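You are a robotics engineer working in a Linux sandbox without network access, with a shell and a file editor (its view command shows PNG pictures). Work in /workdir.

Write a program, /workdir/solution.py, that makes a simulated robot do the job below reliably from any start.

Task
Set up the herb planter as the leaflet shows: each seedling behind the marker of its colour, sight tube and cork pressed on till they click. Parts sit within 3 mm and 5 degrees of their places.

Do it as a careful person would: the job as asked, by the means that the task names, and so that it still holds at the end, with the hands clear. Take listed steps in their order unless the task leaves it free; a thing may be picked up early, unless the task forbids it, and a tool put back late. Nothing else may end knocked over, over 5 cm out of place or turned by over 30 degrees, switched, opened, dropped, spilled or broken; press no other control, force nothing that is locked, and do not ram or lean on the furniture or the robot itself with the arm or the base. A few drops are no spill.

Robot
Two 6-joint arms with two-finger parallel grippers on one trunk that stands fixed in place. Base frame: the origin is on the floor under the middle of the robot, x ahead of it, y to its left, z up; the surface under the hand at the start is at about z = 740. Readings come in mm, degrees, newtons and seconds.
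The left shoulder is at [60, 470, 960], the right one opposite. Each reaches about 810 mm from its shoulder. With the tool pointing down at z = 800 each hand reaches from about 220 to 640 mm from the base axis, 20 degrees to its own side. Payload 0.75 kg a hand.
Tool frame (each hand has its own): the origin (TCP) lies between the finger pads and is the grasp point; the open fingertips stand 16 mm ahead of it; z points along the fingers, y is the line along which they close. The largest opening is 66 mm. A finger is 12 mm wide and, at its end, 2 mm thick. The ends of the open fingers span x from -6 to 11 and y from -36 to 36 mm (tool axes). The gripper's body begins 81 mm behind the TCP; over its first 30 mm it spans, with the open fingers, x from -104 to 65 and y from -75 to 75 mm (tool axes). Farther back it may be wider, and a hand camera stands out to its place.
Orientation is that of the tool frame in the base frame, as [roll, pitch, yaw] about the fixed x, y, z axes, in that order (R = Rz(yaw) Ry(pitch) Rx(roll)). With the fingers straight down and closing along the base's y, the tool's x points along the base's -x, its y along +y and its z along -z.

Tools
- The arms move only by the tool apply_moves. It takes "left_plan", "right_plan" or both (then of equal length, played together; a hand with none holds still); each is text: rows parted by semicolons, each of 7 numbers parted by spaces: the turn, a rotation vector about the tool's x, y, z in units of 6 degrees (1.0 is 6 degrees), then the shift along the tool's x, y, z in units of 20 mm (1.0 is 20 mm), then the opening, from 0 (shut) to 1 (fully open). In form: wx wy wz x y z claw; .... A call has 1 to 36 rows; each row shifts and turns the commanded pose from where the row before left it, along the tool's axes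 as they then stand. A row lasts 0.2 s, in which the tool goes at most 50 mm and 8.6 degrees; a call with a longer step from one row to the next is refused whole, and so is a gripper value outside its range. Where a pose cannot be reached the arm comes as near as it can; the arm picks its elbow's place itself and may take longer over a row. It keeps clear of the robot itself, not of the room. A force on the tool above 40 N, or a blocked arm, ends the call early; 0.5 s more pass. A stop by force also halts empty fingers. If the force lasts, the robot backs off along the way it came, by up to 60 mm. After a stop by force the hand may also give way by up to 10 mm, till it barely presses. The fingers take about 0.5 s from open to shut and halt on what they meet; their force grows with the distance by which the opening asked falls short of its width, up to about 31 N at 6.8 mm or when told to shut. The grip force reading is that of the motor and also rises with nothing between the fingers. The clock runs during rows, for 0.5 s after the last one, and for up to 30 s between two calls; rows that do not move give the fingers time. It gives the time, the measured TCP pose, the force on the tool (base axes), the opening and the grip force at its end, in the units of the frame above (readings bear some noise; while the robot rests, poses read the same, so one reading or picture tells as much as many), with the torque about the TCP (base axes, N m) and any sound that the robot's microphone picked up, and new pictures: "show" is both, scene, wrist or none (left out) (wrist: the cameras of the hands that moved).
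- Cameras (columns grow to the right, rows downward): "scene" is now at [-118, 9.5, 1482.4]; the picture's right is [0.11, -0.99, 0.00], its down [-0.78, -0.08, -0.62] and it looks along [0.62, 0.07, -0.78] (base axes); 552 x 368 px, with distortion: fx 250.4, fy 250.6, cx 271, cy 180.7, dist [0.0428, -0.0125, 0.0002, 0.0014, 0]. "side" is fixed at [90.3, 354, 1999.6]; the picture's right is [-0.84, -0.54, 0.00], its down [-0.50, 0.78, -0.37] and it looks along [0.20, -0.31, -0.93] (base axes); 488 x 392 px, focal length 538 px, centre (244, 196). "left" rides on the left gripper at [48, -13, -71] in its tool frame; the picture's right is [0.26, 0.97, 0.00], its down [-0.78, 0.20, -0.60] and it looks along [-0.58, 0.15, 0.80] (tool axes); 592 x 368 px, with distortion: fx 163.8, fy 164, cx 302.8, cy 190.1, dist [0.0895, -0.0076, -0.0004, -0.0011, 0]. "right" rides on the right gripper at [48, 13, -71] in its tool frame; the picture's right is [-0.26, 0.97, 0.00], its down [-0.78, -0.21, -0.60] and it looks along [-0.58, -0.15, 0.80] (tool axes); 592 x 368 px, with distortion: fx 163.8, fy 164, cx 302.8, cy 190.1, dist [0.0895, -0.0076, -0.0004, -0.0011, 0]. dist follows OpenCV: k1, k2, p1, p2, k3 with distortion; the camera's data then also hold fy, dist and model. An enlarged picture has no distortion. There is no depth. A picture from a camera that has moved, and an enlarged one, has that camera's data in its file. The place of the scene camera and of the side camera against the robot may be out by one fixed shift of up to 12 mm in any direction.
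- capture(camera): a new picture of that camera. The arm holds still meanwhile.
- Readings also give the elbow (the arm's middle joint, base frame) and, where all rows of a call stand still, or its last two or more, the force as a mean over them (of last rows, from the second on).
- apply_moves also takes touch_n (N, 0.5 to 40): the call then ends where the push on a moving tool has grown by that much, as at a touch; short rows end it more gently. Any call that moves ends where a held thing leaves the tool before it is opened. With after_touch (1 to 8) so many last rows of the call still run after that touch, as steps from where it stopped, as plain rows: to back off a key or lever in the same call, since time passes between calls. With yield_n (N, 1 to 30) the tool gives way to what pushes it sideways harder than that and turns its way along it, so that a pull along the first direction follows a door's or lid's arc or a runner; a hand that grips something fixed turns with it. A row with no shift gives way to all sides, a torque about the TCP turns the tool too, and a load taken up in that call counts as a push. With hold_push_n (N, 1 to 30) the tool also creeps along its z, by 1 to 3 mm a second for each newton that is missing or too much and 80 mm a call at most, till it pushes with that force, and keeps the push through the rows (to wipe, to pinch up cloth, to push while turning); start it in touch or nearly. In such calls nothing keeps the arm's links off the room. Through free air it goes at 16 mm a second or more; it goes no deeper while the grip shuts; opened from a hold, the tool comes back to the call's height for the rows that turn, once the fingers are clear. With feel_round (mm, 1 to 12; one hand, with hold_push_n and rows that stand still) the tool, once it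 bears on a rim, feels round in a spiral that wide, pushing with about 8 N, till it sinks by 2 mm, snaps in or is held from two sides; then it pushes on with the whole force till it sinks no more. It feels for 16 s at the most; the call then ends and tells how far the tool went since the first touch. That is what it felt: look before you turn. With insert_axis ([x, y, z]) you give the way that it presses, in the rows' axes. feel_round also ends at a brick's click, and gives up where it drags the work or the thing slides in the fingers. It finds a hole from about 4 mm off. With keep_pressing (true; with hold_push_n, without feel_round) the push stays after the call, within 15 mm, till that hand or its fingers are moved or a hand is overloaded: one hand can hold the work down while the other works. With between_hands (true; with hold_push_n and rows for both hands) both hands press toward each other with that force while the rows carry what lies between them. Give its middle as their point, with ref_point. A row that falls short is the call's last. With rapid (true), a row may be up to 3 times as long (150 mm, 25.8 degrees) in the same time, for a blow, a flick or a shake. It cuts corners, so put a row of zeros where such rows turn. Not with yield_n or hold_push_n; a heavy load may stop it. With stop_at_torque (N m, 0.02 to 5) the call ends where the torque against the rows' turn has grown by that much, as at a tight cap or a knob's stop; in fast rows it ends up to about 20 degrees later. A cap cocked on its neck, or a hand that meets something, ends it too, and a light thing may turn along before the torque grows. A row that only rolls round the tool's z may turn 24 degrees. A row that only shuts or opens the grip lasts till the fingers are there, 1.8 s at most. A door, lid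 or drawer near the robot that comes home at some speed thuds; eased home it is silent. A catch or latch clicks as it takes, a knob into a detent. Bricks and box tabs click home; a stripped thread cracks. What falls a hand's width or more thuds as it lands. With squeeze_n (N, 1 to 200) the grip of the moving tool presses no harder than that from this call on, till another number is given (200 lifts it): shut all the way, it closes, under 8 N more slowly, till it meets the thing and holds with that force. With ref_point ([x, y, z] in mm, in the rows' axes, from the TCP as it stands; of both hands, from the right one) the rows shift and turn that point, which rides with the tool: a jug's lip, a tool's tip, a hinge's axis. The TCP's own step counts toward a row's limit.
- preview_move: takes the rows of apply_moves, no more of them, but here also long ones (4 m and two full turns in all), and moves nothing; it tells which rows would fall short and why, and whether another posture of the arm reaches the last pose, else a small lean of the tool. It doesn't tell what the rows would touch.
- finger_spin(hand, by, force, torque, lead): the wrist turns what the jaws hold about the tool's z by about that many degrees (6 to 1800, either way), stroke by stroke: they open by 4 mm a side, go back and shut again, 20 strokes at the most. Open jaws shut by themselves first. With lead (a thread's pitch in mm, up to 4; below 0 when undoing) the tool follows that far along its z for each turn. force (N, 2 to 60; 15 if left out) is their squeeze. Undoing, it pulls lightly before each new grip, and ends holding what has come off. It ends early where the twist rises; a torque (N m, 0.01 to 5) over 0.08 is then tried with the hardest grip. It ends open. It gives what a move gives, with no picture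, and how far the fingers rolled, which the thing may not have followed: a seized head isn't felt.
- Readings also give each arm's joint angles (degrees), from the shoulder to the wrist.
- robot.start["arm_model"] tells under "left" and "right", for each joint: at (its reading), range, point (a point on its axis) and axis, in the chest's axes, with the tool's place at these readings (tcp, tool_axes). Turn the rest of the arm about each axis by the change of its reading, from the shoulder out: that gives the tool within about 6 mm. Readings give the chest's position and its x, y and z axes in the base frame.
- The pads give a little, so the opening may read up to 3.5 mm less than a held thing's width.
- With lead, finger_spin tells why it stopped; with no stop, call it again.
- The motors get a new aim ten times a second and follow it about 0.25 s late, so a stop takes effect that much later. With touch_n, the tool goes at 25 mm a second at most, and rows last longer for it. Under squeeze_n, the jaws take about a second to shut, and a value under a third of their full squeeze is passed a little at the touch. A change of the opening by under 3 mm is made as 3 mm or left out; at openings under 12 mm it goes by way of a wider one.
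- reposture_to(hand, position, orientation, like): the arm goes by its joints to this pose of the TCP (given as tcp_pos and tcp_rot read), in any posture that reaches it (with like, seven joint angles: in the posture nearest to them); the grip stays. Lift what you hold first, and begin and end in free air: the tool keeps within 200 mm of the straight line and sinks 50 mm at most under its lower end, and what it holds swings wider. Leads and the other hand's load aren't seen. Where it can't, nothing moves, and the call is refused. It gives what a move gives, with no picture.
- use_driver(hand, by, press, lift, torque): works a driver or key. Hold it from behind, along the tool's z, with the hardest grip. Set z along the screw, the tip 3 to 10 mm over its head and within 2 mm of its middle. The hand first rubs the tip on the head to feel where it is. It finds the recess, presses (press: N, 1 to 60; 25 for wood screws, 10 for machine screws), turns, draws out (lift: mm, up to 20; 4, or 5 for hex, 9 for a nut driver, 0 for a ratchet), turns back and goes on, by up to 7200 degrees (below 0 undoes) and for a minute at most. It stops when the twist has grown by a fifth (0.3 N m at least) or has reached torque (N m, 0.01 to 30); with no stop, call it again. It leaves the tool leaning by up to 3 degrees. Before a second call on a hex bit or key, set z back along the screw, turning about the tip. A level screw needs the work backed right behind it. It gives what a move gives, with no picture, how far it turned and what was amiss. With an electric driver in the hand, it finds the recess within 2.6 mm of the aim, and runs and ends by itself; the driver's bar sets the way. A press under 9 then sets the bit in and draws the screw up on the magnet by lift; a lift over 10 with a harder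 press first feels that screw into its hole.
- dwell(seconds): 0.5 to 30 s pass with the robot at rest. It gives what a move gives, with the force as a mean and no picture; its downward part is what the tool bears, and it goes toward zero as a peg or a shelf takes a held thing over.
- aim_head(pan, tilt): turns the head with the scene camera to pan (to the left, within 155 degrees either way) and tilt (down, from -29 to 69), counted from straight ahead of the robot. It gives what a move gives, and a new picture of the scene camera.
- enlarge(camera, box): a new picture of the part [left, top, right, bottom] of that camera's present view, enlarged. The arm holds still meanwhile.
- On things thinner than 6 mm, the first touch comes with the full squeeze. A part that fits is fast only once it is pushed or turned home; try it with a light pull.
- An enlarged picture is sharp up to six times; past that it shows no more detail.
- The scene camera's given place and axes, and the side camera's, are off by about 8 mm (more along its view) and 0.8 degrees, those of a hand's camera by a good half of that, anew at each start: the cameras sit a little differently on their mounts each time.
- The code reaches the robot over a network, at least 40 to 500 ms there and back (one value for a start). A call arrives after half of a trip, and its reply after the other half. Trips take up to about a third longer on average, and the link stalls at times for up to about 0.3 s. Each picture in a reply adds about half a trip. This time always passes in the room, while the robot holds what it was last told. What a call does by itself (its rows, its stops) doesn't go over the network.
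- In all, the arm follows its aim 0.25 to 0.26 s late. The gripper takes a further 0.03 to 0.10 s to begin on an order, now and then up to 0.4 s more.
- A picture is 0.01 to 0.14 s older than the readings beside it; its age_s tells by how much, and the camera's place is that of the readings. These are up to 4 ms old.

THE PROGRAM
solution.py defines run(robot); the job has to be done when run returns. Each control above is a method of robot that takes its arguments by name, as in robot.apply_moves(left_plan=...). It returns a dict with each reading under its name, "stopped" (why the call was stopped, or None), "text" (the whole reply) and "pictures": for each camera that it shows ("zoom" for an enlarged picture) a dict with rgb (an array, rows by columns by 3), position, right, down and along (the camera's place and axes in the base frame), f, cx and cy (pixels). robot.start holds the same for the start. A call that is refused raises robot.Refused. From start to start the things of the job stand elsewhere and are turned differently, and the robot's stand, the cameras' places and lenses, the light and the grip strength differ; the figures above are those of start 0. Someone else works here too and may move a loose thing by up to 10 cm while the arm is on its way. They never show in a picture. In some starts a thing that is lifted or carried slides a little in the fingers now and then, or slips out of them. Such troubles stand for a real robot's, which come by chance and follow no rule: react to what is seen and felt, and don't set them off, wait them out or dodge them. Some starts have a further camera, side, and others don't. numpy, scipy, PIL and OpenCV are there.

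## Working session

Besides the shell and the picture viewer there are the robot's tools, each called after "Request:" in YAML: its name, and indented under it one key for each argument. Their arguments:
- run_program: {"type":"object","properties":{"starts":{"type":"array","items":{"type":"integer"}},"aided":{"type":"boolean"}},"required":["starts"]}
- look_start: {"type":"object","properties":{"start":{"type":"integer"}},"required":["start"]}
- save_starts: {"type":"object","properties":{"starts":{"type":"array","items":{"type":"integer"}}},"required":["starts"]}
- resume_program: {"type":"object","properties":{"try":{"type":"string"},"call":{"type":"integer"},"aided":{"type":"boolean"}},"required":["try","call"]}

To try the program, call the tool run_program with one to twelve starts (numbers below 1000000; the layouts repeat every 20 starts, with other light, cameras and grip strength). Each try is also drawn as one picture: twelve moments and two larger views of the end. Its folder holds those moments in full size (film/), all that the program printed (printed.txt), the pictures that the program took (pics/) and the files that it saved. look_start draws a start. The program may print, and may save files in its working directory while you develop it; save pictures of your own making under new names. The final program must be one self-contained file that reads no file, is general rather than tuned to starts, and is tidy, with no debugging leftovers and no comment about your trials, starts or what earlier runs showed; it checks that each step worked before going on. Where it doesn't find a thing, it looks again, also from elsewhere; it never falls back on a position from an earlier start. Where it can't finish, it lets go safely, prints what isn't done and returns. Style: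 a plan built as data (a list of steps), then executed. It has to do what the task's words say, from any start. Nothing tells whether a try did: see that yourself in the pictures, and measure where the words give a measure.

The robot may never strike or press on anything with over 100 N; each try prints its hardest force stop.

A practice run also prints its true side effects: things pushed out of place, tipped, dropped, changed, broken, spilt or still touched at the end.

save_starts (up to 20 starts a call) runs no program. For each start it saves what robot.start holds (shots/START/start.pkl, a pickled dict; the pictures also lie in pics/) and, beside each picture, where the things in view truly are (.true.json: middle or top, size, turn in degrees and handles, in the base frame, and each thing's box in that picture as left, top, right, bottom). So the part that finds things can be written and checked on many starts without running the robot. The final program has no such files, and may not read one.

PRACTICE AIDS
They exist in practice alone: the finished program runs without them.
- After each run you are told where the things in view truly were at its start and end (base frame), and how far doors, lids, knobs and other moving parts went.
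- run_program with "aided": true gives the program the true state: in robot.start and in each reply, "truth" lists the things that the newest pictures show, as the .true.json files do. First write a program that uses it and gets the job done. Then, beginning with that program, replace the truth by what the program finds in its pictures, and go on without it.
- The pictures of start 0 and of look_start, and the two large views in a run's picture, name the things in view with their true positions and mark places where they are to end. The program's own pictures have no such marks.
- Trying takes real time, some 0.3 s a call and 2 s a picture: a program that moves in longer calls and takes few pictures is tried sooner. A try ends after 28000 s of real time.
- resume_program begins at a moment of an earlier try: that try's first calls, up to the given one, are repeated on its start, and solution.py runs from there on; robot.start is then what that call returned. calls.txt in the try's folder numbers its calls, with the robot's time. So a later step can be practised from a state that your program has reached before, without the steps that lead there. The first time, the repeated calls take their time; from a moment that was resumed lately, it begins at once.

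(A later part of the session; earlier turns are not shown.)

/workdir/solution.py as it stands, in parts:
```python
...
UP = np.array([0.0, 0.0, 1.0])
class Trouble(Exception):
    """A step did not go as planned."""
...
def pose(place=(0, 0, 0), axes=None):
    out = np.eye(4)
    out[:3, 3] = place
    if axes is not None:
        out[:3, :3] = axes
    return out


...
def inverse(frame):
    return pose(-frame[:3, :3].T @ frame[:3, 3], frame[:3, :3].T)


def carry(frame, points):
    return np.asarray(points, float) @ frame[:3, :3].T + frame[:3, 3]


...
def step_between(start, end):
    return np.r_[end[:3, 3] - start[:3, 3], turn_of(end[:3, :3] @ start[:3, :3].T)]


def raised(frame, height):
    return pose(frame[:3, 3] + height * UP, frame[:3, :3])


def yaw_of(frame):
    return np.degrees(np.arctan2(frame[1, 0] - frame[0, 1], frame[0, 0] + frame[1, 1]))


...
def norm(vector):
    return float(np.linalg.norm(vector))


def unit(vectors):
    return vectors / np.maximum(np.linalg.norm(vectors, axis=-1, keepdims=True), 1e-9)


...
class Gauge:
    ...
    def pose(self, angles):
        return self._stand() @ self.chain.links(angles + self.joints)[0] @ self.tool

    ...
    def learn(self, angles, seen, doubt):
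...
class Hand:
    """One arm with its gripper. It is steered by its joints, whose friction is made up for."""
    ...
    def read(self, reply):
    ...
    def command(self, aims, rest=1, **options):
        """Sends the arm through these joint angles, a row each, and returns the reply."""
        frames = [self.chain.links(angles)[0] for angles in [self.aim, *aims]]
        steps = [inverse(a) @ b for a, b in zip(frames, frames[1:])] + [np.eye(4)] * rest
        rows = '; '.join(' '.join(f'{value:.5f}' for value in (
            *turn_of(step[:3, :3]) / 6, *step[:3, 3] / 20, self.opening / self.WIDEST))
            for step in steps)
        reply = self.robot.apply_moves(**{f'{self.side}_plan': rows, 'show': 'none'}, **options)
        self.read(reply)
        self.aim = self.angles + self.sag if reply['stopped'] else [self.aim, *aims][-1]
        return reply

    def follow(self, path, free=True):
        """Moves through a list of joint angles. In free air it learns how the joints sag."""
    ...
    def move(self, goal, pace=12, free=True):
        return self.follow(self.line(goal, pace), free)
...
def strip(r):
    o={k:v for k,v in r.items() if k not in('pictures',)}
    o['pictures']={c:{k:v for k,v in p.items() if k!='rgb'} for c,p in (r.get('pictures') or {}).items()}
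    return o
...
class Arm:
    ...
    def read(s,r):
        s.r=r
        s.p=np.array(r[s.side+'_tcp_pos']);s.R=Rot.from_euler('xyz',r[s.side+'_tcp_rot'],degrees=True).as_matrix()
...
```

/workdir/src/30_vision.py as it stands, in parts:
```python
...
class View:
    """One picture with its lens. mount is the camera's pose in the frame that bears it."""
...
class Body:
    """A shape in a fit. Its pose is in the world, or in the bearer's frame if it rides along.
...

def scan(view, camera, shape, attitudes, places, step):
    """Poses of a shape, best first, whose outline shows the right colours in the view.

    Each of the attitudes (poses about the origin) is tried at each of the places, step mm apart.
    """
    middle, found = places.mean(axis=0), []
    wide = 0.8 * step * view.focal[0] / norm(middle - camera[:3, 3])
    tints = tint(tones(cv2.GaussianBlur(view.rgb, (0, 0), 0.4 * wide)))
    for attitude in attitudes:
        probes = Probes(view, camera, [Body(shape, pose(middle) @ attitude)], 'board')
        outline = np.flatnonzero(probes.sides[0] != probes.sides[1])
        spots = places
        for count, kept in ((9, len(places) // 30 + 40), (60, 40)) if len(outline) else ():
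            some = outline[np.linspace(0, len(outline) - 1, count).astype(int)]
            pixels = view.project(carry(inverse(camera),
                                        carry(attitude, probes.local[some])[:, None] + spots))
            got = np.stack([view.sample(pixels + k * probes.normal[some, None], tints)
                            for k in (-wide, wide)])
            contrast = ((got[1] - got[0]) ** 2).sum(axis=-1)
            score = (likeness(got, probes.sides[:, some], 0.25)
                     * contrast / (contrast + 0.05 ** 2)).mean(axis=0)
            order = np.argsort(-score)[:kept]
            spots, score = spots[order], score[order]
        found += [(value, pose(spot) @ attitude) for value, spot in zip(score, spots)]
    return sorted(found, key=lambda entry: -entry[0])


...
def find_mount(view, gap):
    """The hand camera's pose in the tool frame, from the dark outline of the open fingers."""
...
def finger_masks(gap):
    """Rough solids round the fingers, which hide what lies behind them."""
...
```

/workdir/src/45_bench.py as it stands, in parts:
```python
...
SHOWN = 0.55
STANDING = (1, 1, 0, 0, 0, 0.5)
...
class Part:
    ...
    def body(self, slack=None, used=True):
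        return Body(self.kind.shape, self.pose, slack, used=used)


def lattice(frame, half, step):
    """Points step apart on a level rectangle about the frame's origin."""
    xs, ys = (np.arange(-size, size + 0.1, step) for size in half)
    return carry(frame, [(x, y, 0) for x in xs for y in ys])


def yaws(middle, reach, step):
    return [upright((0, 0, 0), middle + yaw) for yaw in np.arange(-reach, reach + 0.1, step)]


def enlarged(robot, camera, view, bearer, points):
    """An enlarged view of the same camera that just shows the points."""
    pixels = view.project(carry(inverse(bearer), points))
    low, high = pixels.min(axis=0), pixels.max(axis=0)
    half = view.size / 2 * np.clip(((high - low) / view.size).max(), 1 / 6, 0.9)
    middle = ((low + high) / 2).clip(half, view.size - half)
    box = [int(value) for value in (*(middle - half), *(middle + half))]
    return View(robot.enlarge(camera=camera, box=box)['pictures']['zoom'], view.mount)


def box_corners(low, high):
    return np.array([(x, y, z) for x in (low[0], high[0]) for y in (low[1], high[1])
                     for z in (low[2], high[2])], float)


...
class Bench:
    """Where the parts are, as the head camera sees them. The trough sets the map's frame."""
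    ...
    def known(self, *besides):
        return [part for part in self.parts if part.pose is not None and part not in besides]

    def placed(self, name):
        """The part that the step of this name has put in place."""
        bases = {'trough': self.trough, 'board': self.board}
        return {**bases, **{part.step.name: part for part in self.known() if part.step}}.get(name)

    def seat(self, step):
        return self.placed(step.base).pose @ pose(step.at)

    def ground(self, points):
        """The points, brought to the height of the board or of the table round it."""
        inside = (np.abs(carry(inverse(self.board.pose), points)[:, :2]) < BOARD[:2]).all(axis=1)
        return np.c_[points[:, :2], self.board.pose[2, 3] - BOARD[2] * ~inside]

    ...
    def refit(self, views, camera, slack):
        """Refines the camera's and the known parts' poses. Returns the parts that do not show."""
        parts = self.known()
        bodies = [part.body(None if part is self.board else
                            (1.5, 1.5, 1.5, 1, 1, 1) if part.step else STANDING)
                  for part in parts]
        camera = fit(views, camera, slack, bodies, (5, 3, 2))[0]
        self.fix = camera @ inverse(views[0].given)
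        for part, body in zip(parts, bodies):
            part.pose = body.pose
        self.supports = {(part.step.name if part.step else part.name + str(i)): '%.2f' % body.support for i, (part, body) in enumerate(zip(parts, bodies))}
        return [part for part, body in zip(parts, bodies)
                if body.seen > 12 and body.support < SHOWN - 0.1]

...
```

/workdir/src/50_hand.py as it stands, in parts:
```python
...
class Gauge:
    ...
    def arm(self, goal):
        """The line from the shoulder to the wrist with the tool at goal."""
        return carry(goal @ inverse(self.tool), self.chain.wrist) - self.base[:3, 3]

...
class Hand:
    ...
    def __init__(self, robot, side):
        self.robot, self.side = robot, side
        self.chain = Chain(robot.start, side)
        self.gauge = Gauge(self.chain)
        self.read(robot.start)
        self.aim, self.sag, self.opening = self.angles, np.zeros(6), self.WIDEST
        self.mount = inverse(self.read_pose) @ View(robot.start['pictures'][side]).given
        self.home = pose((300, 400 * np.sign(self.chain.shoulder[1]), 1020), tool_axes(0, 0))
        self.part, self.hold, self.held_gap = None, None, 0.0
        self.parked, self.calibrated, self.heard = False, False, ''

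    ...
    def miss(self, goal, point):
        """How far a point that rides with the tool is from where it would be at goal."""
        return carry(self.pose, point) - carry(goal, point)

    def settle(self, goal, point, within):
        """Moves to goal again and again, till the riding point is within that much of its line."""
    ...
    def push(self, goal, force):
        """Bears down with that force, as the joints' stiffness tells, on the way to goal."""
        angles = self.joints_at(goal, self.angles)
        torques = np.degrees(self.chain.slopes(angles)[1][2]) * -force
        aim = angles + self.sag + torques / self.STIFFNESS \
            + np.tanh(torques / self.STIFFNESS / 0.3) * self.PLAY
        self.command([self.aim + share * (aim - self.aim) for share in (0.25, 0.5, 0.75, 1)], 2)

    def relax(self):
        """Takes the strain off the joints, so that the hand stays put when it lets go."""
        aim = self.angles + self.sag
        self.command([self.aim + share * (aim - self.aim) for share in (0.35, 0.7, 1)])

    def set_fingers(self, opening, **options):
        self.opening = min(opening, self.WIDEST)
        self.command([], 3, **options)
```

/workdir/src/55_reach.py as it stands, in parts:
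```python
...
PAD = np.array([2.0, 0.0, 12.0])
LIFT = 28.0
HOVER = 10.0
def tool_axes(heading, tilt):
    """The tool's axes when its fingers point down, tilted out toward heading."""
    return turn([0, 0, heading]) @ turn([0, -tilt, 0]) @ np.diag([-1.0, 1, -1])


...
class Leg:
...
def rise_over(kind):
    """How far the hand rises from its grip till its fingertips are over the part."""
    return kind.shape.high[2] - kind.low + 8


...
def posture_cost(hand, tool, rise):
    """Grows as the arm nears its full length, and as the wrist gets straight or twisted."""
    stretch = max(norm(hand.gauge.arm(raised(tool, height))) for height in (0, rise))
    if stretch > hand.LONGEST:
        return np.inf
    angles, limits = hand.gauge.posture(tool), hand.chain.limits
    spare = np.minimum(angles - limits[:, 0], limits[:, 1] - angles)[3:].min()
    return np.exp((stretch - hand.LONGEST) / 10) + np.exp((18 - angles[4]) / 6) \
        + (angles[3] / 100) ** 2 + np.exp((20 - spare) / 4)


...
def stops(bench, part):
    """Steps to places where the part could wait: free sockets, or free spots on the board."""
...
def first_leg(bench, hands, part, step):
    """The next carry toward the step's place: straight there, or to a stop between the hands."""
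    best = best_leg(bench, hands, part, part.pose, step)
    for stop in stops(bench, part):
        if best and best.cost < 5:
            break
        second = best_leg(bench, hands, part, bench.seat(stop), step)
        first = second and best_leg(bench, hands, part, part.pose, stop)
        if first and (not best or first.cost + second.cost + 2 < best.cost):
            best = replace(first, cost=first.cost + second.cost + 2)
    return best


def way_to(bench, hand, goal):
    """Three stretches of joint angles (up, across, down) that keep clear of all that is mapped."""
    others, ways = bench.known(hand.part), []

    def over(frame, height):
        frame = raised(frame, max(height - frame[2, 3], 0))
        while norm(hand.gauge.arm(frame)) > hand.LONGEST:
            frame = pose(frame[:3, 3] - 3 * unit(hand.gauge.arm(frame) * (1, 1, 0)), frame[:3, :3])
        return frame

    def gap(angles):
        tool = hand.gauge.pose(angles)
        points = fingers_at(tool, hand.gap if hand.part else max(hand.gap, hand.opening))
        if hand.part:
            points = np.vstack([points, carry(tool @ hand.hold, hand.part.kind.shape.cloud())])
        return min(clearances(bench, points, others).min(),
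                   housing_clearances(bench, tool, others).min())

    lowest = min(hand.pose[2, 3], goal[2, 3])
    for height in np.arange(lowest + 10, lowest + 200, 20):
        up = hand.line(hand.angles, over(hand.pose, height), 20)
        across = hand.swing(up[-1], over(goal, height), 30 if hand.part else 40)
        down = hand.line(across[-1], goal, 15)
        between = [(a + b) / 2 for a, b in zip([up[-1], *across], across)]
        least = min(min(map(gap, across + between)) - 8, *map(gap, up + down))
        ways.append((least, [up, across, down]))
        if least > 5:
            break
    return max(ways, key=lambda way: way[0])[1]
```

```bash
cd /workdir && python3 - <<'E'
p='src/55_reach.py';s=open(p).read()
s=s.replace('''    spare = np.minimum(angles - limits[:, 0], limits[:, 1] - angles)[3:].min()
    return np.exp((stretch - hand.LONGEST) / 10) + np.exp((18 - angles[4]) / 6) \\
        + (angles[3] / 100) ** 2 + np.exp((20 - spare) / 4)
''','''    spare = np.minimum(angles - limits[:, 0], limits[:, 1] - angles) / (5, 1, 1, 8, 8, 8)
    return np.exp((stretch - hand.LONGEST) / 10) + np.exp((18 - angles[4]) / 6) \\
        + (angles[3] / 100) ** 2 + np.exp(4 - 2 * spare.min())
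''')
s=s.replace("""    for stop in stops(bench, part):
        if best and best.cost < 5:""","""    for tried, stop in enumerate(stops(bench, part)):
        if best and best.cost < 3.3 + 0.15 * tried:""")
open(p,'w').write(s)
p='src/45_bench.py';s=open(p).read()
s=s.replace('''    def ground(self, points):''','''    def stack(self, part):
        """The part and those that it rests on, from the lowest up."""
        return (self.stack(self.placed(part.step.base)) if part.step else []) + [part]

    def shift(self, part, frame):
        """Gives a part a new pose. What rests on it goes along."""
        change = frame @ inverse(part.pose)
        for other in [other for other in self.known() if part in self.stack(other)]:
            other.pose = change @ other.pose

    def ground(self, points):''')
open(p,'w').write(s)
E
cat > src/60_job.py <<'E'
# ---------------------------------------------------------------------------------- the job

IN_HAND = np.array([1.5, 0.5, 1.5, 1.0, 3.0, 2.0])
RESTING = np.array([0.4, 0.4, 0.3, 0.3, 0.3, 0.2])


class Job:
    """Carries out the plan, step by step, and checks each step with the cameras."""

    def __init__(self, robot):
        self.robot, self.bench = robot, Bench(robot)
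        self.hands = [Hand(robot, side) for side in ('left', 'right')]

    def park(self, hand):
        if hand.parked:
            return
        if self.bench.board.pose is None:
            hand.move(hand.home, 35)
        else:
            hand.follow(sum(way_to(self.bench, hand, hand.home), []))
        hand.parked = True

    def travel(self, hand, goal):
        """Takes the hand over the kit to goal, with the other one out of the way."""
        for other in self.hands:
            if other is not hand:
                self.park(other)
        hand.follow(sum(way_to(self.bench, hand, goal), []))

    def survey(self):
        for hand in self.hands:
            self.park(hand)
        self.bench.survey()

    def picture(self, hand):
        reply = self.robot.capture(camera=hand.side)
        hand.read(reply)
        return View(reply['pictures'][hand.side], hand.mount)

    def calibrate(self, hand):
        """Finds the hand's camera on its mount, and by that camera the hand on the map."""
        trough, side = self.bench.trough, np.sign(hand.chain.shoulder[1])
        hand.set_fingers(hand.WIDEST)
        for across, height in ((60, 150), (20, 170), (100, 140)):
            place = carry(trough.pose, (-70, side * across, height))
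            goal = pose(place, tool_axes(-25 * side, 25))
            self.travel(hand, within_reach(hand, goal))
            view = self.picture(hand)
            view.mount, sharpness = find_mount(view, hand.gap)
            places = np.vstack([lattice(raised(trough.pose, rise), (70, 70), 5)
                                for rise in (-24, -12, 0, 12, 24)])
            seen = scan(view, hand.pose, trough.kind.shape, yaws(yaw_of(trough.pose), 9, 3),
                        places, 5)[0][1]
            bodies = [part.body() for part in self.bench.known()] + [finger_masks(hand.gap)]
            frame, doubt = fit([view], trough.pose @ inverse(seen) @ hand.pose, (8, 8, 8, 3, 3, 3),
                               bodies, (30, 10, 5, 3))
            if sharpness > 0.5 and support_of(bodies) > SHOWN:
                hand.mount, hand.calibrated = view.mount, True
                hand.gauge.learn(hand.angles, frame, doubt)
                return
        raise Trouble(f'the {hand.side} camera does not find the kit')

    def look(self, hand, focus, spot=None, slack=None):
        """Finds by its camera where the hand, the part in it and the focus part are.

        spot is a point of the map round which the picture is enlarged.
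        """
        bench, view = self.bench, self.picture(hand)
        views = [view] if spot is None else [view, enlarged(
            self.robot, hand.side, view, hand.pose, spot + box_corners([-30] * 3, [30] * 3))]
        parts = bench.known(hand.part)
        for width, reaches in ((1, (8, 4, 2, 2)), (3, (24, 10, 5, 3, 2))):
            bodies = {part: part.body(None if part is bench.board else
                                      RESTING if part.step else STANDING) for part in parts}
            if focus is not None and slack is not None:
                bodies[focus] = focus.body(np.multiply(slack, width))
            if hand.part:
                bodies[hand.part] = Body(hand.part.kind.shape, hand.hold, IN_HAND * width, True,
                                         pivot=carry(inverse(hand.hold), PAD))
            spread = 1.5 * hand.gauge.spread(hand.angles) + (1, 1, 1, 0.3, 0.3, 0.3)
            frame, doubt = fit(views, hand.pose, spread * width,
                               [*bodies.values(), finger_masks(hand.gap)], reaches)
            unseen = [part for part in (focus, hand.part)
                      if part and bodies[part].seen > 12 and bodies[part].support < SHOWN - 0.1]
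            if support_of(bodies.values()) > SHOWN - 0.1 and not unseen:
                break
        else:
            raise Trouble(f'the {hand.side} camera does not show '
                          + (f'the {unseen[0].name} where it was' if unseen else 'the kit'))
        hand.gauge.learn(hand.angles, frame, doubt)
        change = hand.pose @ inverse(frame)
        for part in bench.stack(focus) if focus else ():
            if part is not bench.board:
                bench.shift(part, pose(carry(change, bodies[part].pose[:3, 3]) * (1, 1, 0)
                                       + bodies[part].pose[2, 3] * UP, bodies[part].pose[:3, :3]))
        if hand.part:
            hand.hold = bodies[hand.part].pose

    def fetch(self, leg):
        """Grips the part and lifts it clear."""
        hand, part = leg.hand, leg.part

        def goal(height):
            return raised(part.pose @ leg.grip, height)

        if not hand.calibrated:
            self.calibrate(hand)
        hand.opening, rise = min(leg.width + 14, hand.WIDEST), rise_over(part.kind)
        self.travel(hand, goal(rise + HOVER))
        self.look(hand, part, slack=(3, 3, 0, 0, 0, 2))
        hand.settle(goal(rise), PAD, 1.5)
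        hand.move(goal(5), 6)
        self.look(hand, part, carry(goal(0), PAD), (2, 2, 0, 0, 0, 1))
        hand.settle(goal(0), PAD, 0.8)
        hand.set_fingers(0, squeeze_n=part.kind.squeeze)
        if not leg.width - 6 < hand.gap < leg.width + 4 or hand.gap < 2:
            hand.set_fingers(leg.width + 14)
            hand.move(raised(hand.pose, rise), 8)
            raise Trouble(f'the grip on the {part.name} has missed')
        hand.part, hand.hold, hand.held_gap = part, inverse(hand.pose) @ part.pose, hand.gap
        part.step = None
        self.look(hand, None, carry(hand.pose, PAD))
        hand.move(raised(hand.pose, LIFT), 5)

    def put(self, leg):
        """Brings the held part to its place and lets go of it there."""
        hand, part, step, bench = leg.hand, leg.part, leg.step, self.bench
        base = bench.placed(step.base)

        def goal(height):
            return raised(bench.seat(step), height) @ inverse(hand.hold)

        def foot():
            return hand.hold[:3, 3]

        def look():
            self.look(hand, base, bench.seat(step)[:3, 3] + step.sink * UP)
            return inverse(bench.seat(step)) @ hand.pose @ hand.hold

        self.travel(hand, goal(step.clear + HOVER))
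        look()
        hand.settle(goal(step.clear + 4), foot(), 1.0)
        for _ in range(4):
            hand.move(goal(step.sink + 4), 5)
            look()
            hand.settle(goal(step.sink + 3), foot(), 0.6)
            hand.move(goal(-1), 3, free=False)
            if look()[2, 3] < min(step.sink - 2, 6) or not step.sink:
                break
        for force in (10, 18, 26, 34) if step.clicks else ():
            hand.heard = ''
            hand.push(goal(0), force)
            if 'click' in hand.heard:
                break
        hand.relax()
        part.pose, hand.part = hand.pose @ hand.hold, None
        hand.set_fingers(leg.width + 8)
        hand.move(raised(hand.pose, rise_over(part.kind)), 5)
        part.step = step if step in PLAN else None
        self.look(hand, part, part.pose[:3, 3], (1.5, 1.5, 1.5, 2, 2, 1))

    def carry_out(self, step):
        part = max((part for part in self.bench.known() if part.name == step.kind and not part.step),
                   key=lambda part: part.pose[1, 3])
        while part.step is not step:
            leg = first_leg(self.bench, self.hands, part, step)
            self.fetch(leg)
            self.put(leg)


def run(robot):
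    job = Job(robot)
    job.survey()
    for hand in job.hands:
        job.calibrate(hand)
    for step in PLAN:
        job.carry_out(step)
    job.survey()
E
python3 - <<'E'
p='/workdir/src/55_reach.py';s=open(p).read()
a=s.index("def way_to");b=s.index("    def gap(angles):")
s=s[:a]+'''def within_reach(hand, frame):
    """The frame, drawn toward the shoulder till the arm reaches it."""
    while norm(hand.gauge.arm(frame)) > hand.LONGEST:
        frame = pose(frame[:3, 3] - 3 * unit(hand.gauge.arm(frame) * (1, 1, 0)), frame[:3, :3])
    return frame


def way_to(bench, hand, goal):
    """Three stretches of joint angles (up, across, down) that keep clear of all that is mapped."""
    others, ways = bench.known(hand.part), []

    def over(frame, height):
        return within_reach(hand, raised(frame, max(height - frame[2, 3], 0)))

'''+s[b:]
open(p,'w').write(s)
p='/workdir/src/30_vision.py';s=open(p).read()
s=s.replace('''def scan(view''','''def support_of(bodies):
    """The share of all the bodies' edges that the last fit found."""
    return sum(body.seen * body.support for body in bodies) \\
        / max(sum(body.seen for body in bodies), 30)


def scan(view''')
open(p,'w').write(s)
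E
cat > dev/wrap.py <<'E'


# ======================= development only =======================
import pickle, time, traceback, os, glob, json
np.set_printoptions(precision=1, suppress=True, linewidth=220)
LOG, TRUTH, CALLS = [], {}, [0]
OPT = json.load(open('/workdir/dev/opt.json')) if os.path.exists('/workdir/dev/opt.json') else {}
class Spy:
    def __init__(s, robot): s._r = robot; s.start = robot.start; s.Refused = robot.Refused; s.t = 0
    def __getattr__(s, name):
        def call(**k):
            CALLS[0] += 1
            r = getattr(s._r, name)(**k); s.t = r.get('t', s.t)
            for p in (r.get('pictures') or {}).values(): p['call'] = CALLS[0]
            if r.get('truth'): TRUTH['now'] = r['truth']
            extra = [l for l in r['text'].split('\n') if not l.startswith(('left', 'right', 'chest', 't:', 'head')) and name == 'apply_moves']
            if extra or r.get('stopped'): print('      #%d' % CALLS[0], r.get('stopped'), extra)
            return r
        return call
def say(*a): print('#%d' % CALLS[0], *a, flush=True)
_vinit = View.__init__
def _vi(s, picture, mount=None): _vinit(s, picture, mount); s.call = picture.get('call')
View.__init__ = _vi
NAMES = {id(k.shape): n for n, k in KINDS.items()}
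_fit = fit; LAST = {}
def fit(views, bearer, slack, bodies, reaches):
    before = [b.pose for b in bodies]
    out = _fit(views, bearer, slack, bodies, reaches)
    e = dict(calls=[v.call for v in views], mount=views[0].mount, bearer=bearer, slack=slack, reaches=reaches, out=out, truth=TRUTH.get('now'), tag=LAST.get('tag'), gap=LAST.get('gap'),
             bodies=[dict(name=NAMES.get(id(b.shape)), before=p, pose=b.pose, slack=b.slack, rides=b.rides, used=b.used, pivot=b.pivot[:3, 3], seen=b.seen, support=b.support, spread=b.spread) for b, p in zip(bodies, before)])
    LAST['fit'] = e
    if len(reaches) > 3 or len(views) > 1: LOG.append(e)
    if LAST.get('tag'):
        s = 'fit %s d=%s sup %.2f' % (LAST['tag'], step_between(bearer, out[0]), support_of(bodies))
        for b in e['bodies']:
            if b['rides'] and b['used'] or b['name'] == LAST.get('focus') and np.allclose(b['before'], LAST.get('fpose')):
                s += ' | %s %s %d/%.2f' % (b['name'], step_between(b['before'] @ pose(b['pivot']), b['pose'] @ pose(b['pivot'])), b['seen'], b['support'])
        say('   ', s)
    return out
def wrap(cls, name, before=None, after=None):
    f = getattr(cls, name)
    def g(s, *a, **k):
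        if before: before(s, *a, **k)
        try: return f(s, *a, **k)
        finally:
            if after: after(s, *a, **k)
    setattr(cls, name, g)
def _lb(s, hand, focus=None, *a, **k): LAST.update(tag=hand.side, gap=hand.gap, focus=focus and focus.name, fpose=focus.pose if focus else np.eye(4))
def _la(s, hand, *a, **k):
    LAST['tag'] = None
    leg = LAST.get('leg')
    if leg and LAST.get('phase') == 'put':
        P = hand.pose @ hand.hold if hand.part else leg.part.pose
        say('      off seat', step_between(np.eye(4), inverse(s.bench.seat(leg.step)) @ P), 'gap', hand.gap, 'F', hand.force)
wrap(Job, 'look', _lb, _la)
wrap(Job, 'calibrate', lambda s, h: LAST.update(tag='cal ' + h.side, gap=66, focus=None, fpose=np.eye(4)), lambda s, h: (LAST.update(tag=None), say('calibrated', h.side, h.mount[:3, 3], 'true-read', step_between(h.read_pose, h.pose))))
def _fb(s, leg):
    LAST.update(leg=leg, phase='fetch'); T = leg.grip
    say('FETCH', leg.part.name, leg.part.pose[:3, 3], '->', leg.step.name, leg.hand.side, 'cost %.1f h%.0f t%.0f y%.0f' % (leg.cost, np.degrees(np.arctan2(-T[0, 1], T[1, 1])), np.degrees(np.arccos(-T[2, 2])), T[1, 3]), 't', s.robot.t)
wrap(Job, 'fetch', _fb)
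wrap(Job, 'put', lambda s, leg: (LAST.update(phase='put'), say('PUT', leg.step.name, 'gap', leg.hand.gap)), lambda s, leg: LAST.update(phase=None))
def _sa(s, goal, point, within):
    say('      settle %d' % (CALLS[0] - LAST['c']), s.miss(goal, point), step_between(goal, s.pose)[3:])
wrap(Hand, 'settle', lambda s, *a: LAST.update(c=CALLS[0]), _sa)
wrap(Hand, 'push', None, lambda s, goal, force: say('      push', force, step_between(goal, s.pose), 'F', s.force))
wrap(Bench, 'survey', None, lambda s: say('survey', [p.name for p in s.parts if p.pose is None], getattr(s, 'supports', None)))
_run = run
def run(robot):
    global PLAN
    t = time.time()
    if OPT.get('steps'):
        _co = Job.carry_out
        Job.carry_out = lambda s, step: _co(s, step) if PLAN.index(step) in OPT['steps'] else None
    try: _run(Spy(robot))
    except Exception: print(traceback.format_exc())
    pickle.dump(LOG, open('log.pkl', 'wb'))
    say('END real %.0fs cpu %.0fs' % (time.time() - t, time.process_time()))
E
cat > dev/build.sh <<'E'
#!/bin/bash
cd /workdir
python3 - "$@" <<'P'
import glob,sys
s='\n\n\n'.join(open(f).read().strip('\n') for f in sorted(glob.glob('src/*.py')))+'\n'
if 'final' not in sys.argv: s+=open('dev/wrap.py').read()
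open('solution.py','w').write(s);compile(s,'s','exec');print(len(s.split('\n')),'lines')
P
E
chmod +x dev/build.sh; echo '{"steps":[0,1]}' > dev/opt.json; dev/build.sh
```

```text
1591 lines
```

Request:
run_program:
  starts: [0]
  aided: true

```text
start 0: the program ran to its end; ended at 30 s after 10 calls; force stops 0; side effects: none; picture: runs/011_start0/film.png
truly, at the start (base frame, mm): level float middle [390.0, 195.0, 785.0], turned -90.0 degrees; bamboo deck middle [394.0, -5.0, 763.0], turned -90.0 degrees; slotted plant pot middle [305.0, 190.0, 771.0], turned -90.0 degrees; basil seedling middle [305.0, -123.0, 790.0], turned -90.0 degrees; basil marker middle [530.0, -210.0, 779.0], turned -90.0 degrees; slotted plant pot middle [305.0, 107.0, 771.0], turned -90.0 degrees; chives seedling middle [305.0, -193.0, 797.0], turned -90.0 degrees; chives marker middle [390.0, -210.0, 779.0], turned -90.0 degrees; slotted plant pot middle [305.0, 24.0, 771.0], turned -90.0 degrees; parsley seedling middle [305.0, -53.0, 787.0], turned -90.0 degrees; parsley marker middle [460.0, -210.0, 779.0], turned -90.0 degrees; clear sight tube middle [535.0, 195.0, 774.0], turned -90.0 degrees; cork stopper middle [465.0, 197.0, 765.0], turned -90.0 degrees; potting board middle [430.0, -5.0, 754.0], turned -90.0 degrees; blue planter trough middle [503.0, -5.0, 777.0], turned -90.0 degrees; knurled gland nut middle [333.0, -325.0, 747.0], turned -90.0 degrees
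truly, at the end (base frame, mm): level float middle [390.0, 195.0, 785.0], turned -90.0 degrees; bamboo deck middle [394.0, -5.0, 763.0], turned -90.0 degrees; slotted plant pot middle [305.0, 190.0, 771.0], turned -90.0 degrees; basil seedling middle [305.0, -123.0, 790.0], turned -90.0 degrees; basil marker middle [530.0, -210.0, 779.0], turned -90.0 degrees; slotted plant pot middle [305.0, 107.0, 771.0], turned -90.0 degrees; chives seedling middle [305.0, -193.0, 797.0], turned -90.0 degrees; chives marker middle [390.0, -210.0, 779.0], turned -90.0 degrees; slotted plant pot middle [305.0, 24.0, 771.0], turned -90.0 degrees; parsley seedling middle [305.0, -53.0, 787.0], turned -90.0 degrees; parsley marker middle [460.0, -210.0, 779.0], turned -90.0 degrees; clear sight tube middle [535.0, 195.0, 774.0], turned -90.0 degrees; cork stopper middle [465.0, 197.0, 765.0], turned -90.0 degrees; blue planter trough middle [503.0, -5.0, 777.0], turned -90.0 degrees; potting board middle [430.0, -5.0, 754.0], turned -90.0 degrees; knurled gland nut middle [333.0, -325.0, 747.0], turned -90.0 degrees
#7 survey [] {'trough0': '1.00', 'board1': '0.98', 'deck2': '0.99', 'pot3': '0.96', 'pot4': '0.95', 'pot5': '0.90', 'basil seedling6': '0.96', 'chives seedling7': '0.97', 'parsley seedling8': '0.98', 'basil marker9': '0.94', 'chives marker10': '0.98', 'parsley marker11': '0.98', 'float12': '0.97', 'tube13': '0.96', 'cork14': '0.96'}
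#10 calibrated left [ 47.4 -12.5 -71. ] true-read [ 0.  0.  0. -0.  0. -0.]
Traceback (most recent call last):
  File "solution.py", line 1587, in run
    try: _run(Spy(robot))
         ~~~~^^^^^^^^^^^^
  File "solution.py", line 1510, in run
    job.calibrate(hand)
    ~~~~~~~~~~~~~^^^^^^
  File "solution.py", line 1557, in g
    try: return f(s, *a, **k)
                ~^^^^^^^^^^^^
  File "solution.py", line 1383, in calibrate
    view = self.picture(hand)
  File "solution.py", line 1372, in picture
    hand.read(reply)
    ~~~~~~~~~^^^^^^^
  File "solution.py", line 1049, in read
    self.read_pose = pose(value('tcp_pos'), Rotation.from_euler(
                          ~~~~~^^^^^^^^^^^
  File "solution.py", line 1047, in value
    return reply[f'{self.side}_{name}']
           ~~~~~^^^^^^^^^^^^^^^^^^^^^^^
KeyError: 'left_tcp_pos'

#10 END real 35s cpu 18s
```

```bash
cd /workdir && python3 - <<'E'
p='src/60_job.py';s=open(p).read()
s=s.replace('''        reply = self.robot.capture(camera=hand.side)
        hand.read(reply)
        return View(reply['pictures'][hand.side], hand.mount)''','''        return View(self.robot.capture(camera=hand.side)['pictures'][hand.side], hand.mount)''')
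open(p,'w').write(s)
E
dev/build.sh; wc -l src/*
```

```text
1589 lines
   82 src/10_base.py
  156 src/20_shapes.py
  154 src/25_kit.py
  341 src/30_vision.py
   62 src/40_chain.py
  172 src/45_bench.py
  184 src/50_hand.py
  176 src/55_reach.py
  176 src/60_job.py
 1503 total
```

Request:
run_program:
  starts: [0]
  aided: true

```text
start 0: the program ran to its end; ended at 191 s after 116 calls; force stops 0; side effects: none; picture: runs/012_start0/film.png
truly, at the start (base frame, mm): level float middle [390.0, 195.0, 785.0], turned -90.0 degrees; bamboo deck middle [394.0, -5.0, 763.0], turned -90.0 degrees; slotted plant pot middle [305.0, 190.0, 771.0], turned -90.0 degrees; basil seedling middle [305.0, -123.0, 790.0], turned -90.0 degrees; basil marker middle [530.0, -210.0, 779.0], turned -90.0 degrees; slotted plant pot middle [305.0, 107.0, 771.0], turned -90.0 degrees; chives seedling middle [305.0, -193.0, 797.0], turned -90.0 degrees; chives marker middle [390.0, -210.0, 779.0], turned -90.0 degrees; slotted plant pot middle [305.0, 24.0, 771.0], turned -90.0 degrees; parsley seedling middle [305.0, -53.0, 787.0], turned -90.0 degrees; parsley marker middle [460.0, -210.0, 779.0], turned -90.0 degrees; clear sight tube middle [535.0, 195.0, 774.0], turned -90.0 degrees; cork stopper middle [465.0, 197.0, 765.0], turned -90.0 degrees; potting board middle [430.0, -5.0, 754.0], turned -90.0 degrees; blue planter trough middle [503.0, -5.0, 777.0], turned -90.0 degrees; knurled gland nut middle [333.0, -325.0, 747.0], turned -90.0 degrees
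truly, at the end (base frame, mm): level float middle [510.0, 119.0, 792.0], turned -90.0 degrees; bamboo deck middle [510.0, -4.0, 807.0], turned -90.0 degrees; slotted plant pot middle [305.0, 190.0, 771.0], turned -90.0 degrees; basil seedling middle [305.0, -123.0, 790.0], turned -90.0 degrees; basil marker middle [530.0, -210.0, 779.0], turned -90.0 degrees; slotted plant pot middle [305.0, 107.0, 771.0], turned -90.0 degrees; chives seedling middle [305.0, -193.0, 797.0], turned -90.0 degrees; chives marker middle [390.0, -210.0, 779.0], turned -90.0 degrees; slotted plant pot middle [305.0, 24.0, 771.0], turned -90.0 degrees; parsley seedling middle [305.0, -53.0, 787.0], turned -90.0 degrees; parsley marker middle [460.0, -210.0, 779.0], turned -90.0 degrees; clear sight tube middle [535.0, 195.0, 774.0], turned -90.0 degrees; cork stopper middle [465.0, 197.0, 765.0], turned -90.0 degrees; knurled gland nut middle [333.0, -325.0, 747.0], turned -90.0 degrees; green index cap middle [312.0, -502.0, 747.0], turned -90.0 degrees; knurled gland nut middle [402.0, -325.0, 747.0], turned -90.0 degrees
.7 -0.3] 1184/0.91 | None [0. 0. 0. 0. 0. 0.] 0/0.00
#65 PUT deck gap 28.9
#68     fit left d=[-0.7  0.1  0.1 -0.1  0.3 -0.1] sup 0.91 | trough [-0.2  0.4 -0.  -0.  -0.   0.1] 896/0.93 | deck [ 0.2 -0.7 -0.8 -0.2 -0.1 -0.1] 1107/0.90
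#68       off seat [ 1.1  4.3 38.9  0.5  0.1  0.5] gap 28.9 F [-4.2  5.5 -0.9]
#72       settle 4 [ 0.6 -0.4 -1.1] [ 0.  -0.1  0. ]
#75     fit left d=[ 0.7  0.1  0.2  0.  -0.2  0.1] sup 0.90 | trough [-0.6 -0.3 -0.  -0.  -0.   0.1] 1214/0.88 | deck [ 0.   0.  -0.1  0.1  0.   0. ] 1113/0.92
#75       off seat [ 2.6 -0.1 18.1 -0.3 -0.5 -0.1] gap 28.9 F [-2.   1.3  0.2]
#81       settle 6 [ 0.2 -0.1  0.3] [ 0.1  0.1 -0.3]
#84     fit left d=[ 0.   0.1 -0.  -0.1  0.  -0.2] sup 0.92 | trough [ 0.1 -0.   0.   0.   0.  -0.1] 972/0.92 | deck [-0.  -0.1 -0.  -0.3  1.8 -0.1] 1135/0.92
#84       off seat [ 0.  -1.4  6.4 -0.2  1.4 -0.2] gap 28.6 F [-0.7  1.3  3.9]
#87     fit left d=[ 0.4  0.3 -0.4  0.1  0.1 -0.2] sup 0.94 | trough [ 0.2  0.1  0.   0.  -0.  -0.1] 763/0.96 | deck [ 0.7  0.6 -0.7  0.2 -0.5 -0. ] 819/0.93
#87       off seat [-1.1  1.   4.8  0.   0.   0.2] gap 28.6 F [ 5.1 -6.  -4.2]
#92       settle 5 [-0.6 -0.2 -0. ] [ 0.3 -0.1 -0.4]
#95     fit left d=[ 0.  -0.2  0.4 -0.2 -0.1 -0.2] sup 0.94 | trough [0.2 0.1 0.  0.  0.  0. ] 993/0.95 | deck [-0.7 -0.4  0.7 -0.5 -3.4  0.1] 1168/0.93
#95       off seat [ 3.  -1.5  6.2  0.1 -3.9  0.2] gap 28.6 F [-3.5  2.7  6.9]
#98     fit left d=[ 0.7  0.1  0.5 -0.8  1.2 -0.3] sup 0.84 | trough [ 0.1  0.5  0.   0.  -0.  -0. ] 958/0.75 | deck [ 0.  -0.1  0.   0.1 -0.3 -0. ] 1160/0.93
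#98       off seat [ 2.6  0.  10.1 -0.3  0.5  0.3] gap 28.6 F [-1.7  1.2  0.4]
#104       settle 6 [-0.8 -0.9 -3.8] [-0.3 -0.2  0.2]
#107     fit left d=[ 0.3  0.  -0.7  0.6 -0.6  0.2] sup 0.93 | trough [-0.3 -0.7 -0.  -0.   0.   0. ] 922/0.94 | deck [ 0.6  0.5 -0.6  1.   0.8 -0.2] 805/0.94
#107       off seat [-0.9  0.5  4.9 -0.8  0.2 -0.1] gap 28.6 F [-3.   3.   0.2]
#112     fit left d=[ 1.2 -0.2 -0.4  0.1  1.3 -0.1] sup 0.95 | deck [ 0.3  0.2 -4.8  0.8  1.9  0.2] 1407/0.95
#112       off seat [-1.2  0.6  0.3  0.2  2.   0.3] gap 35.6 F [ 1.5 -1.1 -2.7]
#116 survey [] {'trough0': '0.99', 'board1': '0.98', 'deck': '0.97', 'pot3': '0.97', 'pot4': '0.95', 'pot5': '0.93', 'basil seedling6': '0.98', 'chives seedling7': '0.97', 'parsley seedling8': '1.00', 'basil marker9': '0.94', 'chives marker10': '0.96', 'parsley marker11': '0.96', 'float': '0.45', 'tube13': '0.89', 'cork14': '0.98'}
#116 END real 241s cpu 58s
```

```bash
cd /workdir && cut -c1-200 runs/012_start0/printed.txt | sed 's/ | None \[0. 0. 0. 0. 0. 0.\] 0\/0.00//' | head -45
```

```text
#7 survey [] {'trough0': '1.00', 'board1': '0.98', 'deck2': '0.99', 'pot3': '0.98', 'pot4': '0.94', 'pot5': '0.92', 'basil seedling6': '0.96', 'chives seedling7': '0.97', 'parsley seedling8': '1.00', 
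#10     fit cal left d=[ 6.8 11.9 -1.3 -2.2  1.9 -2.8] sup 0.96
#10 calibrated left [ 46.9 -10.9 -67.7] true-read [-4.5  8.5 -1.3 -2.1  2.   3.2]
#14     fit cal right d=[ 4.5 -6.4 -2.2  1.5  1.5  0.9] sup 0.92
#14 calibrated right [ 51.5  14.9 -75. ] true-read [-3.6 -2.3 -2.1  1.4  1.5 -2.1]
#14 FETCH float [384.7 199.2 752. ] -> float left cost 0.5 h-90 t15 y1 t 40.5
#17     fit left d=[ 0.9  0.2  1.4 -0.2 -0.9  0.4] sup 0.90 | float [-0.3 -0.3  0.  -0.   0.  -0. ] 61/0.98
#20       settle 3 [ 1.1 -1.   0.3] [-0.2  0.1  0.3]
#23     fit left d=[ 0.  -0.  -0.4 -0.  -0.   0. ] sup 0.88 | float [-0.   0.2  0.  -0.  -0.  -0. ] 216/0.98
#24       settle 1 [-0.5  0.4 -0.2] [-0.   0.1  0. ]
#27     fit left d=[ 0.2  0.1  0.3  0.1  0.1 -0.1] sup 0.87 | float [-0.1 -0.9  0.2  0.5  0.4 -0.2] 164/0.98
#28 PUT float gap 7.0
#31     fit left d=[ 2.2 -1.2  0.7  0.8  0.4  0.3] sup 0.93 | trough [ 0.4  0.3  0.  -0.  -0.  -0. ] 1165/0.97 | float [ 0.6 -0.3 -0.2 -0.2 -0.7  0.3] 214/0.91
#31       off seat [ 0.9  0.1 54.5  0.1  0.3  0.2] gap 7.0 F [-6.1  3.8 -0.5]
#32       settle 1 [-0.5  0.  -0.6] [-0.   0.3 -0.1]
#35     fit left d=[ 0.1  0.6 -1.  -0.7 -0.1 -0.2] sup 0.94 | trough [0.2 0.1 0.  0.  0.  0.1] 984/0.99 | float [ 0.3 -0.1  0.  -0.1 -0.6  0.1] 204/0.98
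#35       off seat [-1.   0.5 26.1 -1.  -0.1 -0.1] gap 7.0 F [ 0.2 -0.7  2.9]
#41       settle 6 [ 1.2 -1.7 -0.5] [-0.3 -0.3 -0.2]
#44     fit left d=[-0.8  0.2 -0.1 -0.1 -0.3  0.1] sup 0.92 | trough [-0.4 -0.1  0.   0.   0.   0. ] 879/0.95 | float [ 0.9 -0.2 -0.6 -0.1 -0.6  0.1] 136/0.94
#44       off seat [ 0.1 -0.2  2.6 -1.  -0.8 -0.5] gap 7.0 F [ 0.3 -0.2  1.7]
#49     fit left d=[ 0.5  0.1  0.3 -0.2  0.2 -0.1] sup 0.91 | float [ 0.5  0.2  0.4 -1.8  0.3 -0. ] 185/0.93
#49       off seat [-0.4  0.   3.2 -2.6 -0.4 -0.6] gap 14.9 F [ 0.7 -0.3 -2.2]
#49 FETCH deck [390.5  -1.  752. ] -> deck left cost 1.1 h-0 t25 y35 t 95.4
#51     fit left d=[-0.6  0.9 -2.  -0.   0.5 -0. ] sup 0.96 | deck [-0.3  0.3  0.   0.  -0.   0.1] 793/0.95
#57       settle 6 [-0.6 -0.   0.1] [ 0.1  0.2 -0.1]
#60     fit left d=[ 0.5 -0.6  0.2  0.   0.5  0.2] sup 0.92 | deck [ 0.6 -0.6  0.   0.  -0.   0.1] 1365/0.91
#61       settle 1 [-0.1 -0.4  0.5] [-0.3  0.  -0.1]
#64     fit left d=[-0.6 -0.3  0.3 -0.  -0.5 -0.1] sup 0.91 | deck [ 0.4 -0.2 -0.1 -0.3 -0.7 -0.3] 1184/0.91
#65 PUT deck gap 28.9
#68     fit left d=[-0.7  0.1  0.1 -0.1  0.3 -0.1] sup 0.91 | trough [-0.2  0.4 -0.  -0.  -0.   0.1] 896/0.93 | deck [ 0.2 -0.7 -0.8 -0.2 -0.1 -0.1] 1107/0.90
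#68       off seat [ 1.1  4.3 38.9  0.5  0.1  0.5] gap 28.9 F [-4.2  5.5 -0.9]
#72       settle 4 [ 0.6 -0.4 -1.1] [ 0.  -0.1  0. ]
#75     fit left d=[ 0.7  0.1  0.2  0.  -0.2  0.1] sup 0.90 | trough [-0.6 -0.3 -0.  -0.  -0.   0.1] 1214/0.88 | deck [ 0.   0.  -0.1  0.1  0.   0. ] 1113/0.92
#75       off seat [ 2.6 -0.1 18.1 -0.3 -0.5 -0.1] gap 28.9 F [-2.   1.3  0.2]
#81       settle 6 [ 0.2 -0.1  0.3] [ 0.1  0.1 -0.3]
#84     fit left d=[ 0.   0.1 -0.  -0.1  0.  -0.2] sup 0.92 | trough [ 0.1 -0.   0.   0.   0.  -0.1] 972/0.92 | deck [-0.  -0.1 -0.  -0.3  1.8 -0.1] 1135/0.92
#84       off seat [ 0.  -1.4  6.4 -0.2  1.4 -0.2] gap 28.6 F [-0.7  1.3  3.9]
#87     fit left d=[ 0.4  0.3 -0.4  0.1  0.1 -0.2] sup 0.94 | trough [ 0.2  0.1  0.   0.  -0.  -0.1] 763/0.96 | deck [ 0.7  0.6 -0.7  0.2 -0.5 -0. ] 819/0.93
#87       off seat [-1.1  1.   4.8  0.   0.   0.2] gap 28.6 F [ 5.1 -6.  -4.2]
#92       settle 5 [-0.6 -0.2 -0. ] [ 0.3 -0.1 -0.4]
#95     fit left d=[ 0.  -0.2  0.4 -0.2 -0.1 -0.2] sup 0.94 | trough [0.2 0.1 0.  0.  0.  0. ] 993/0.95 | deck [-0.7 -0.4  0.7 -0.5 -3.4  0.1] 1168/0.93
#95       off seat [ 3.  -1.5  6.2  0.1 -3.9  0.2] gap 28.6 F [-3.5  2.7  6.9]
#98     fit left d=[ 0.7  0.1  0.5 -0.8  1.2 -0.3] sup 0.84 | trough [ 0.1  0.5  0.   0.  -0.  -0. ] 958/0.75 | deck [ 0.  -0.1  0.   0.1 -0.3 -0. ] 1160/0.93
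#98       off seat [ 2.6  0.  10.1 -0.3  0.5  0.3] gap 28.6 F [-1.7  1.2  0.4]
#104       settle 6 [-0.8 -0.9 -3.8] [-0.3 -0.2  0.2]
```

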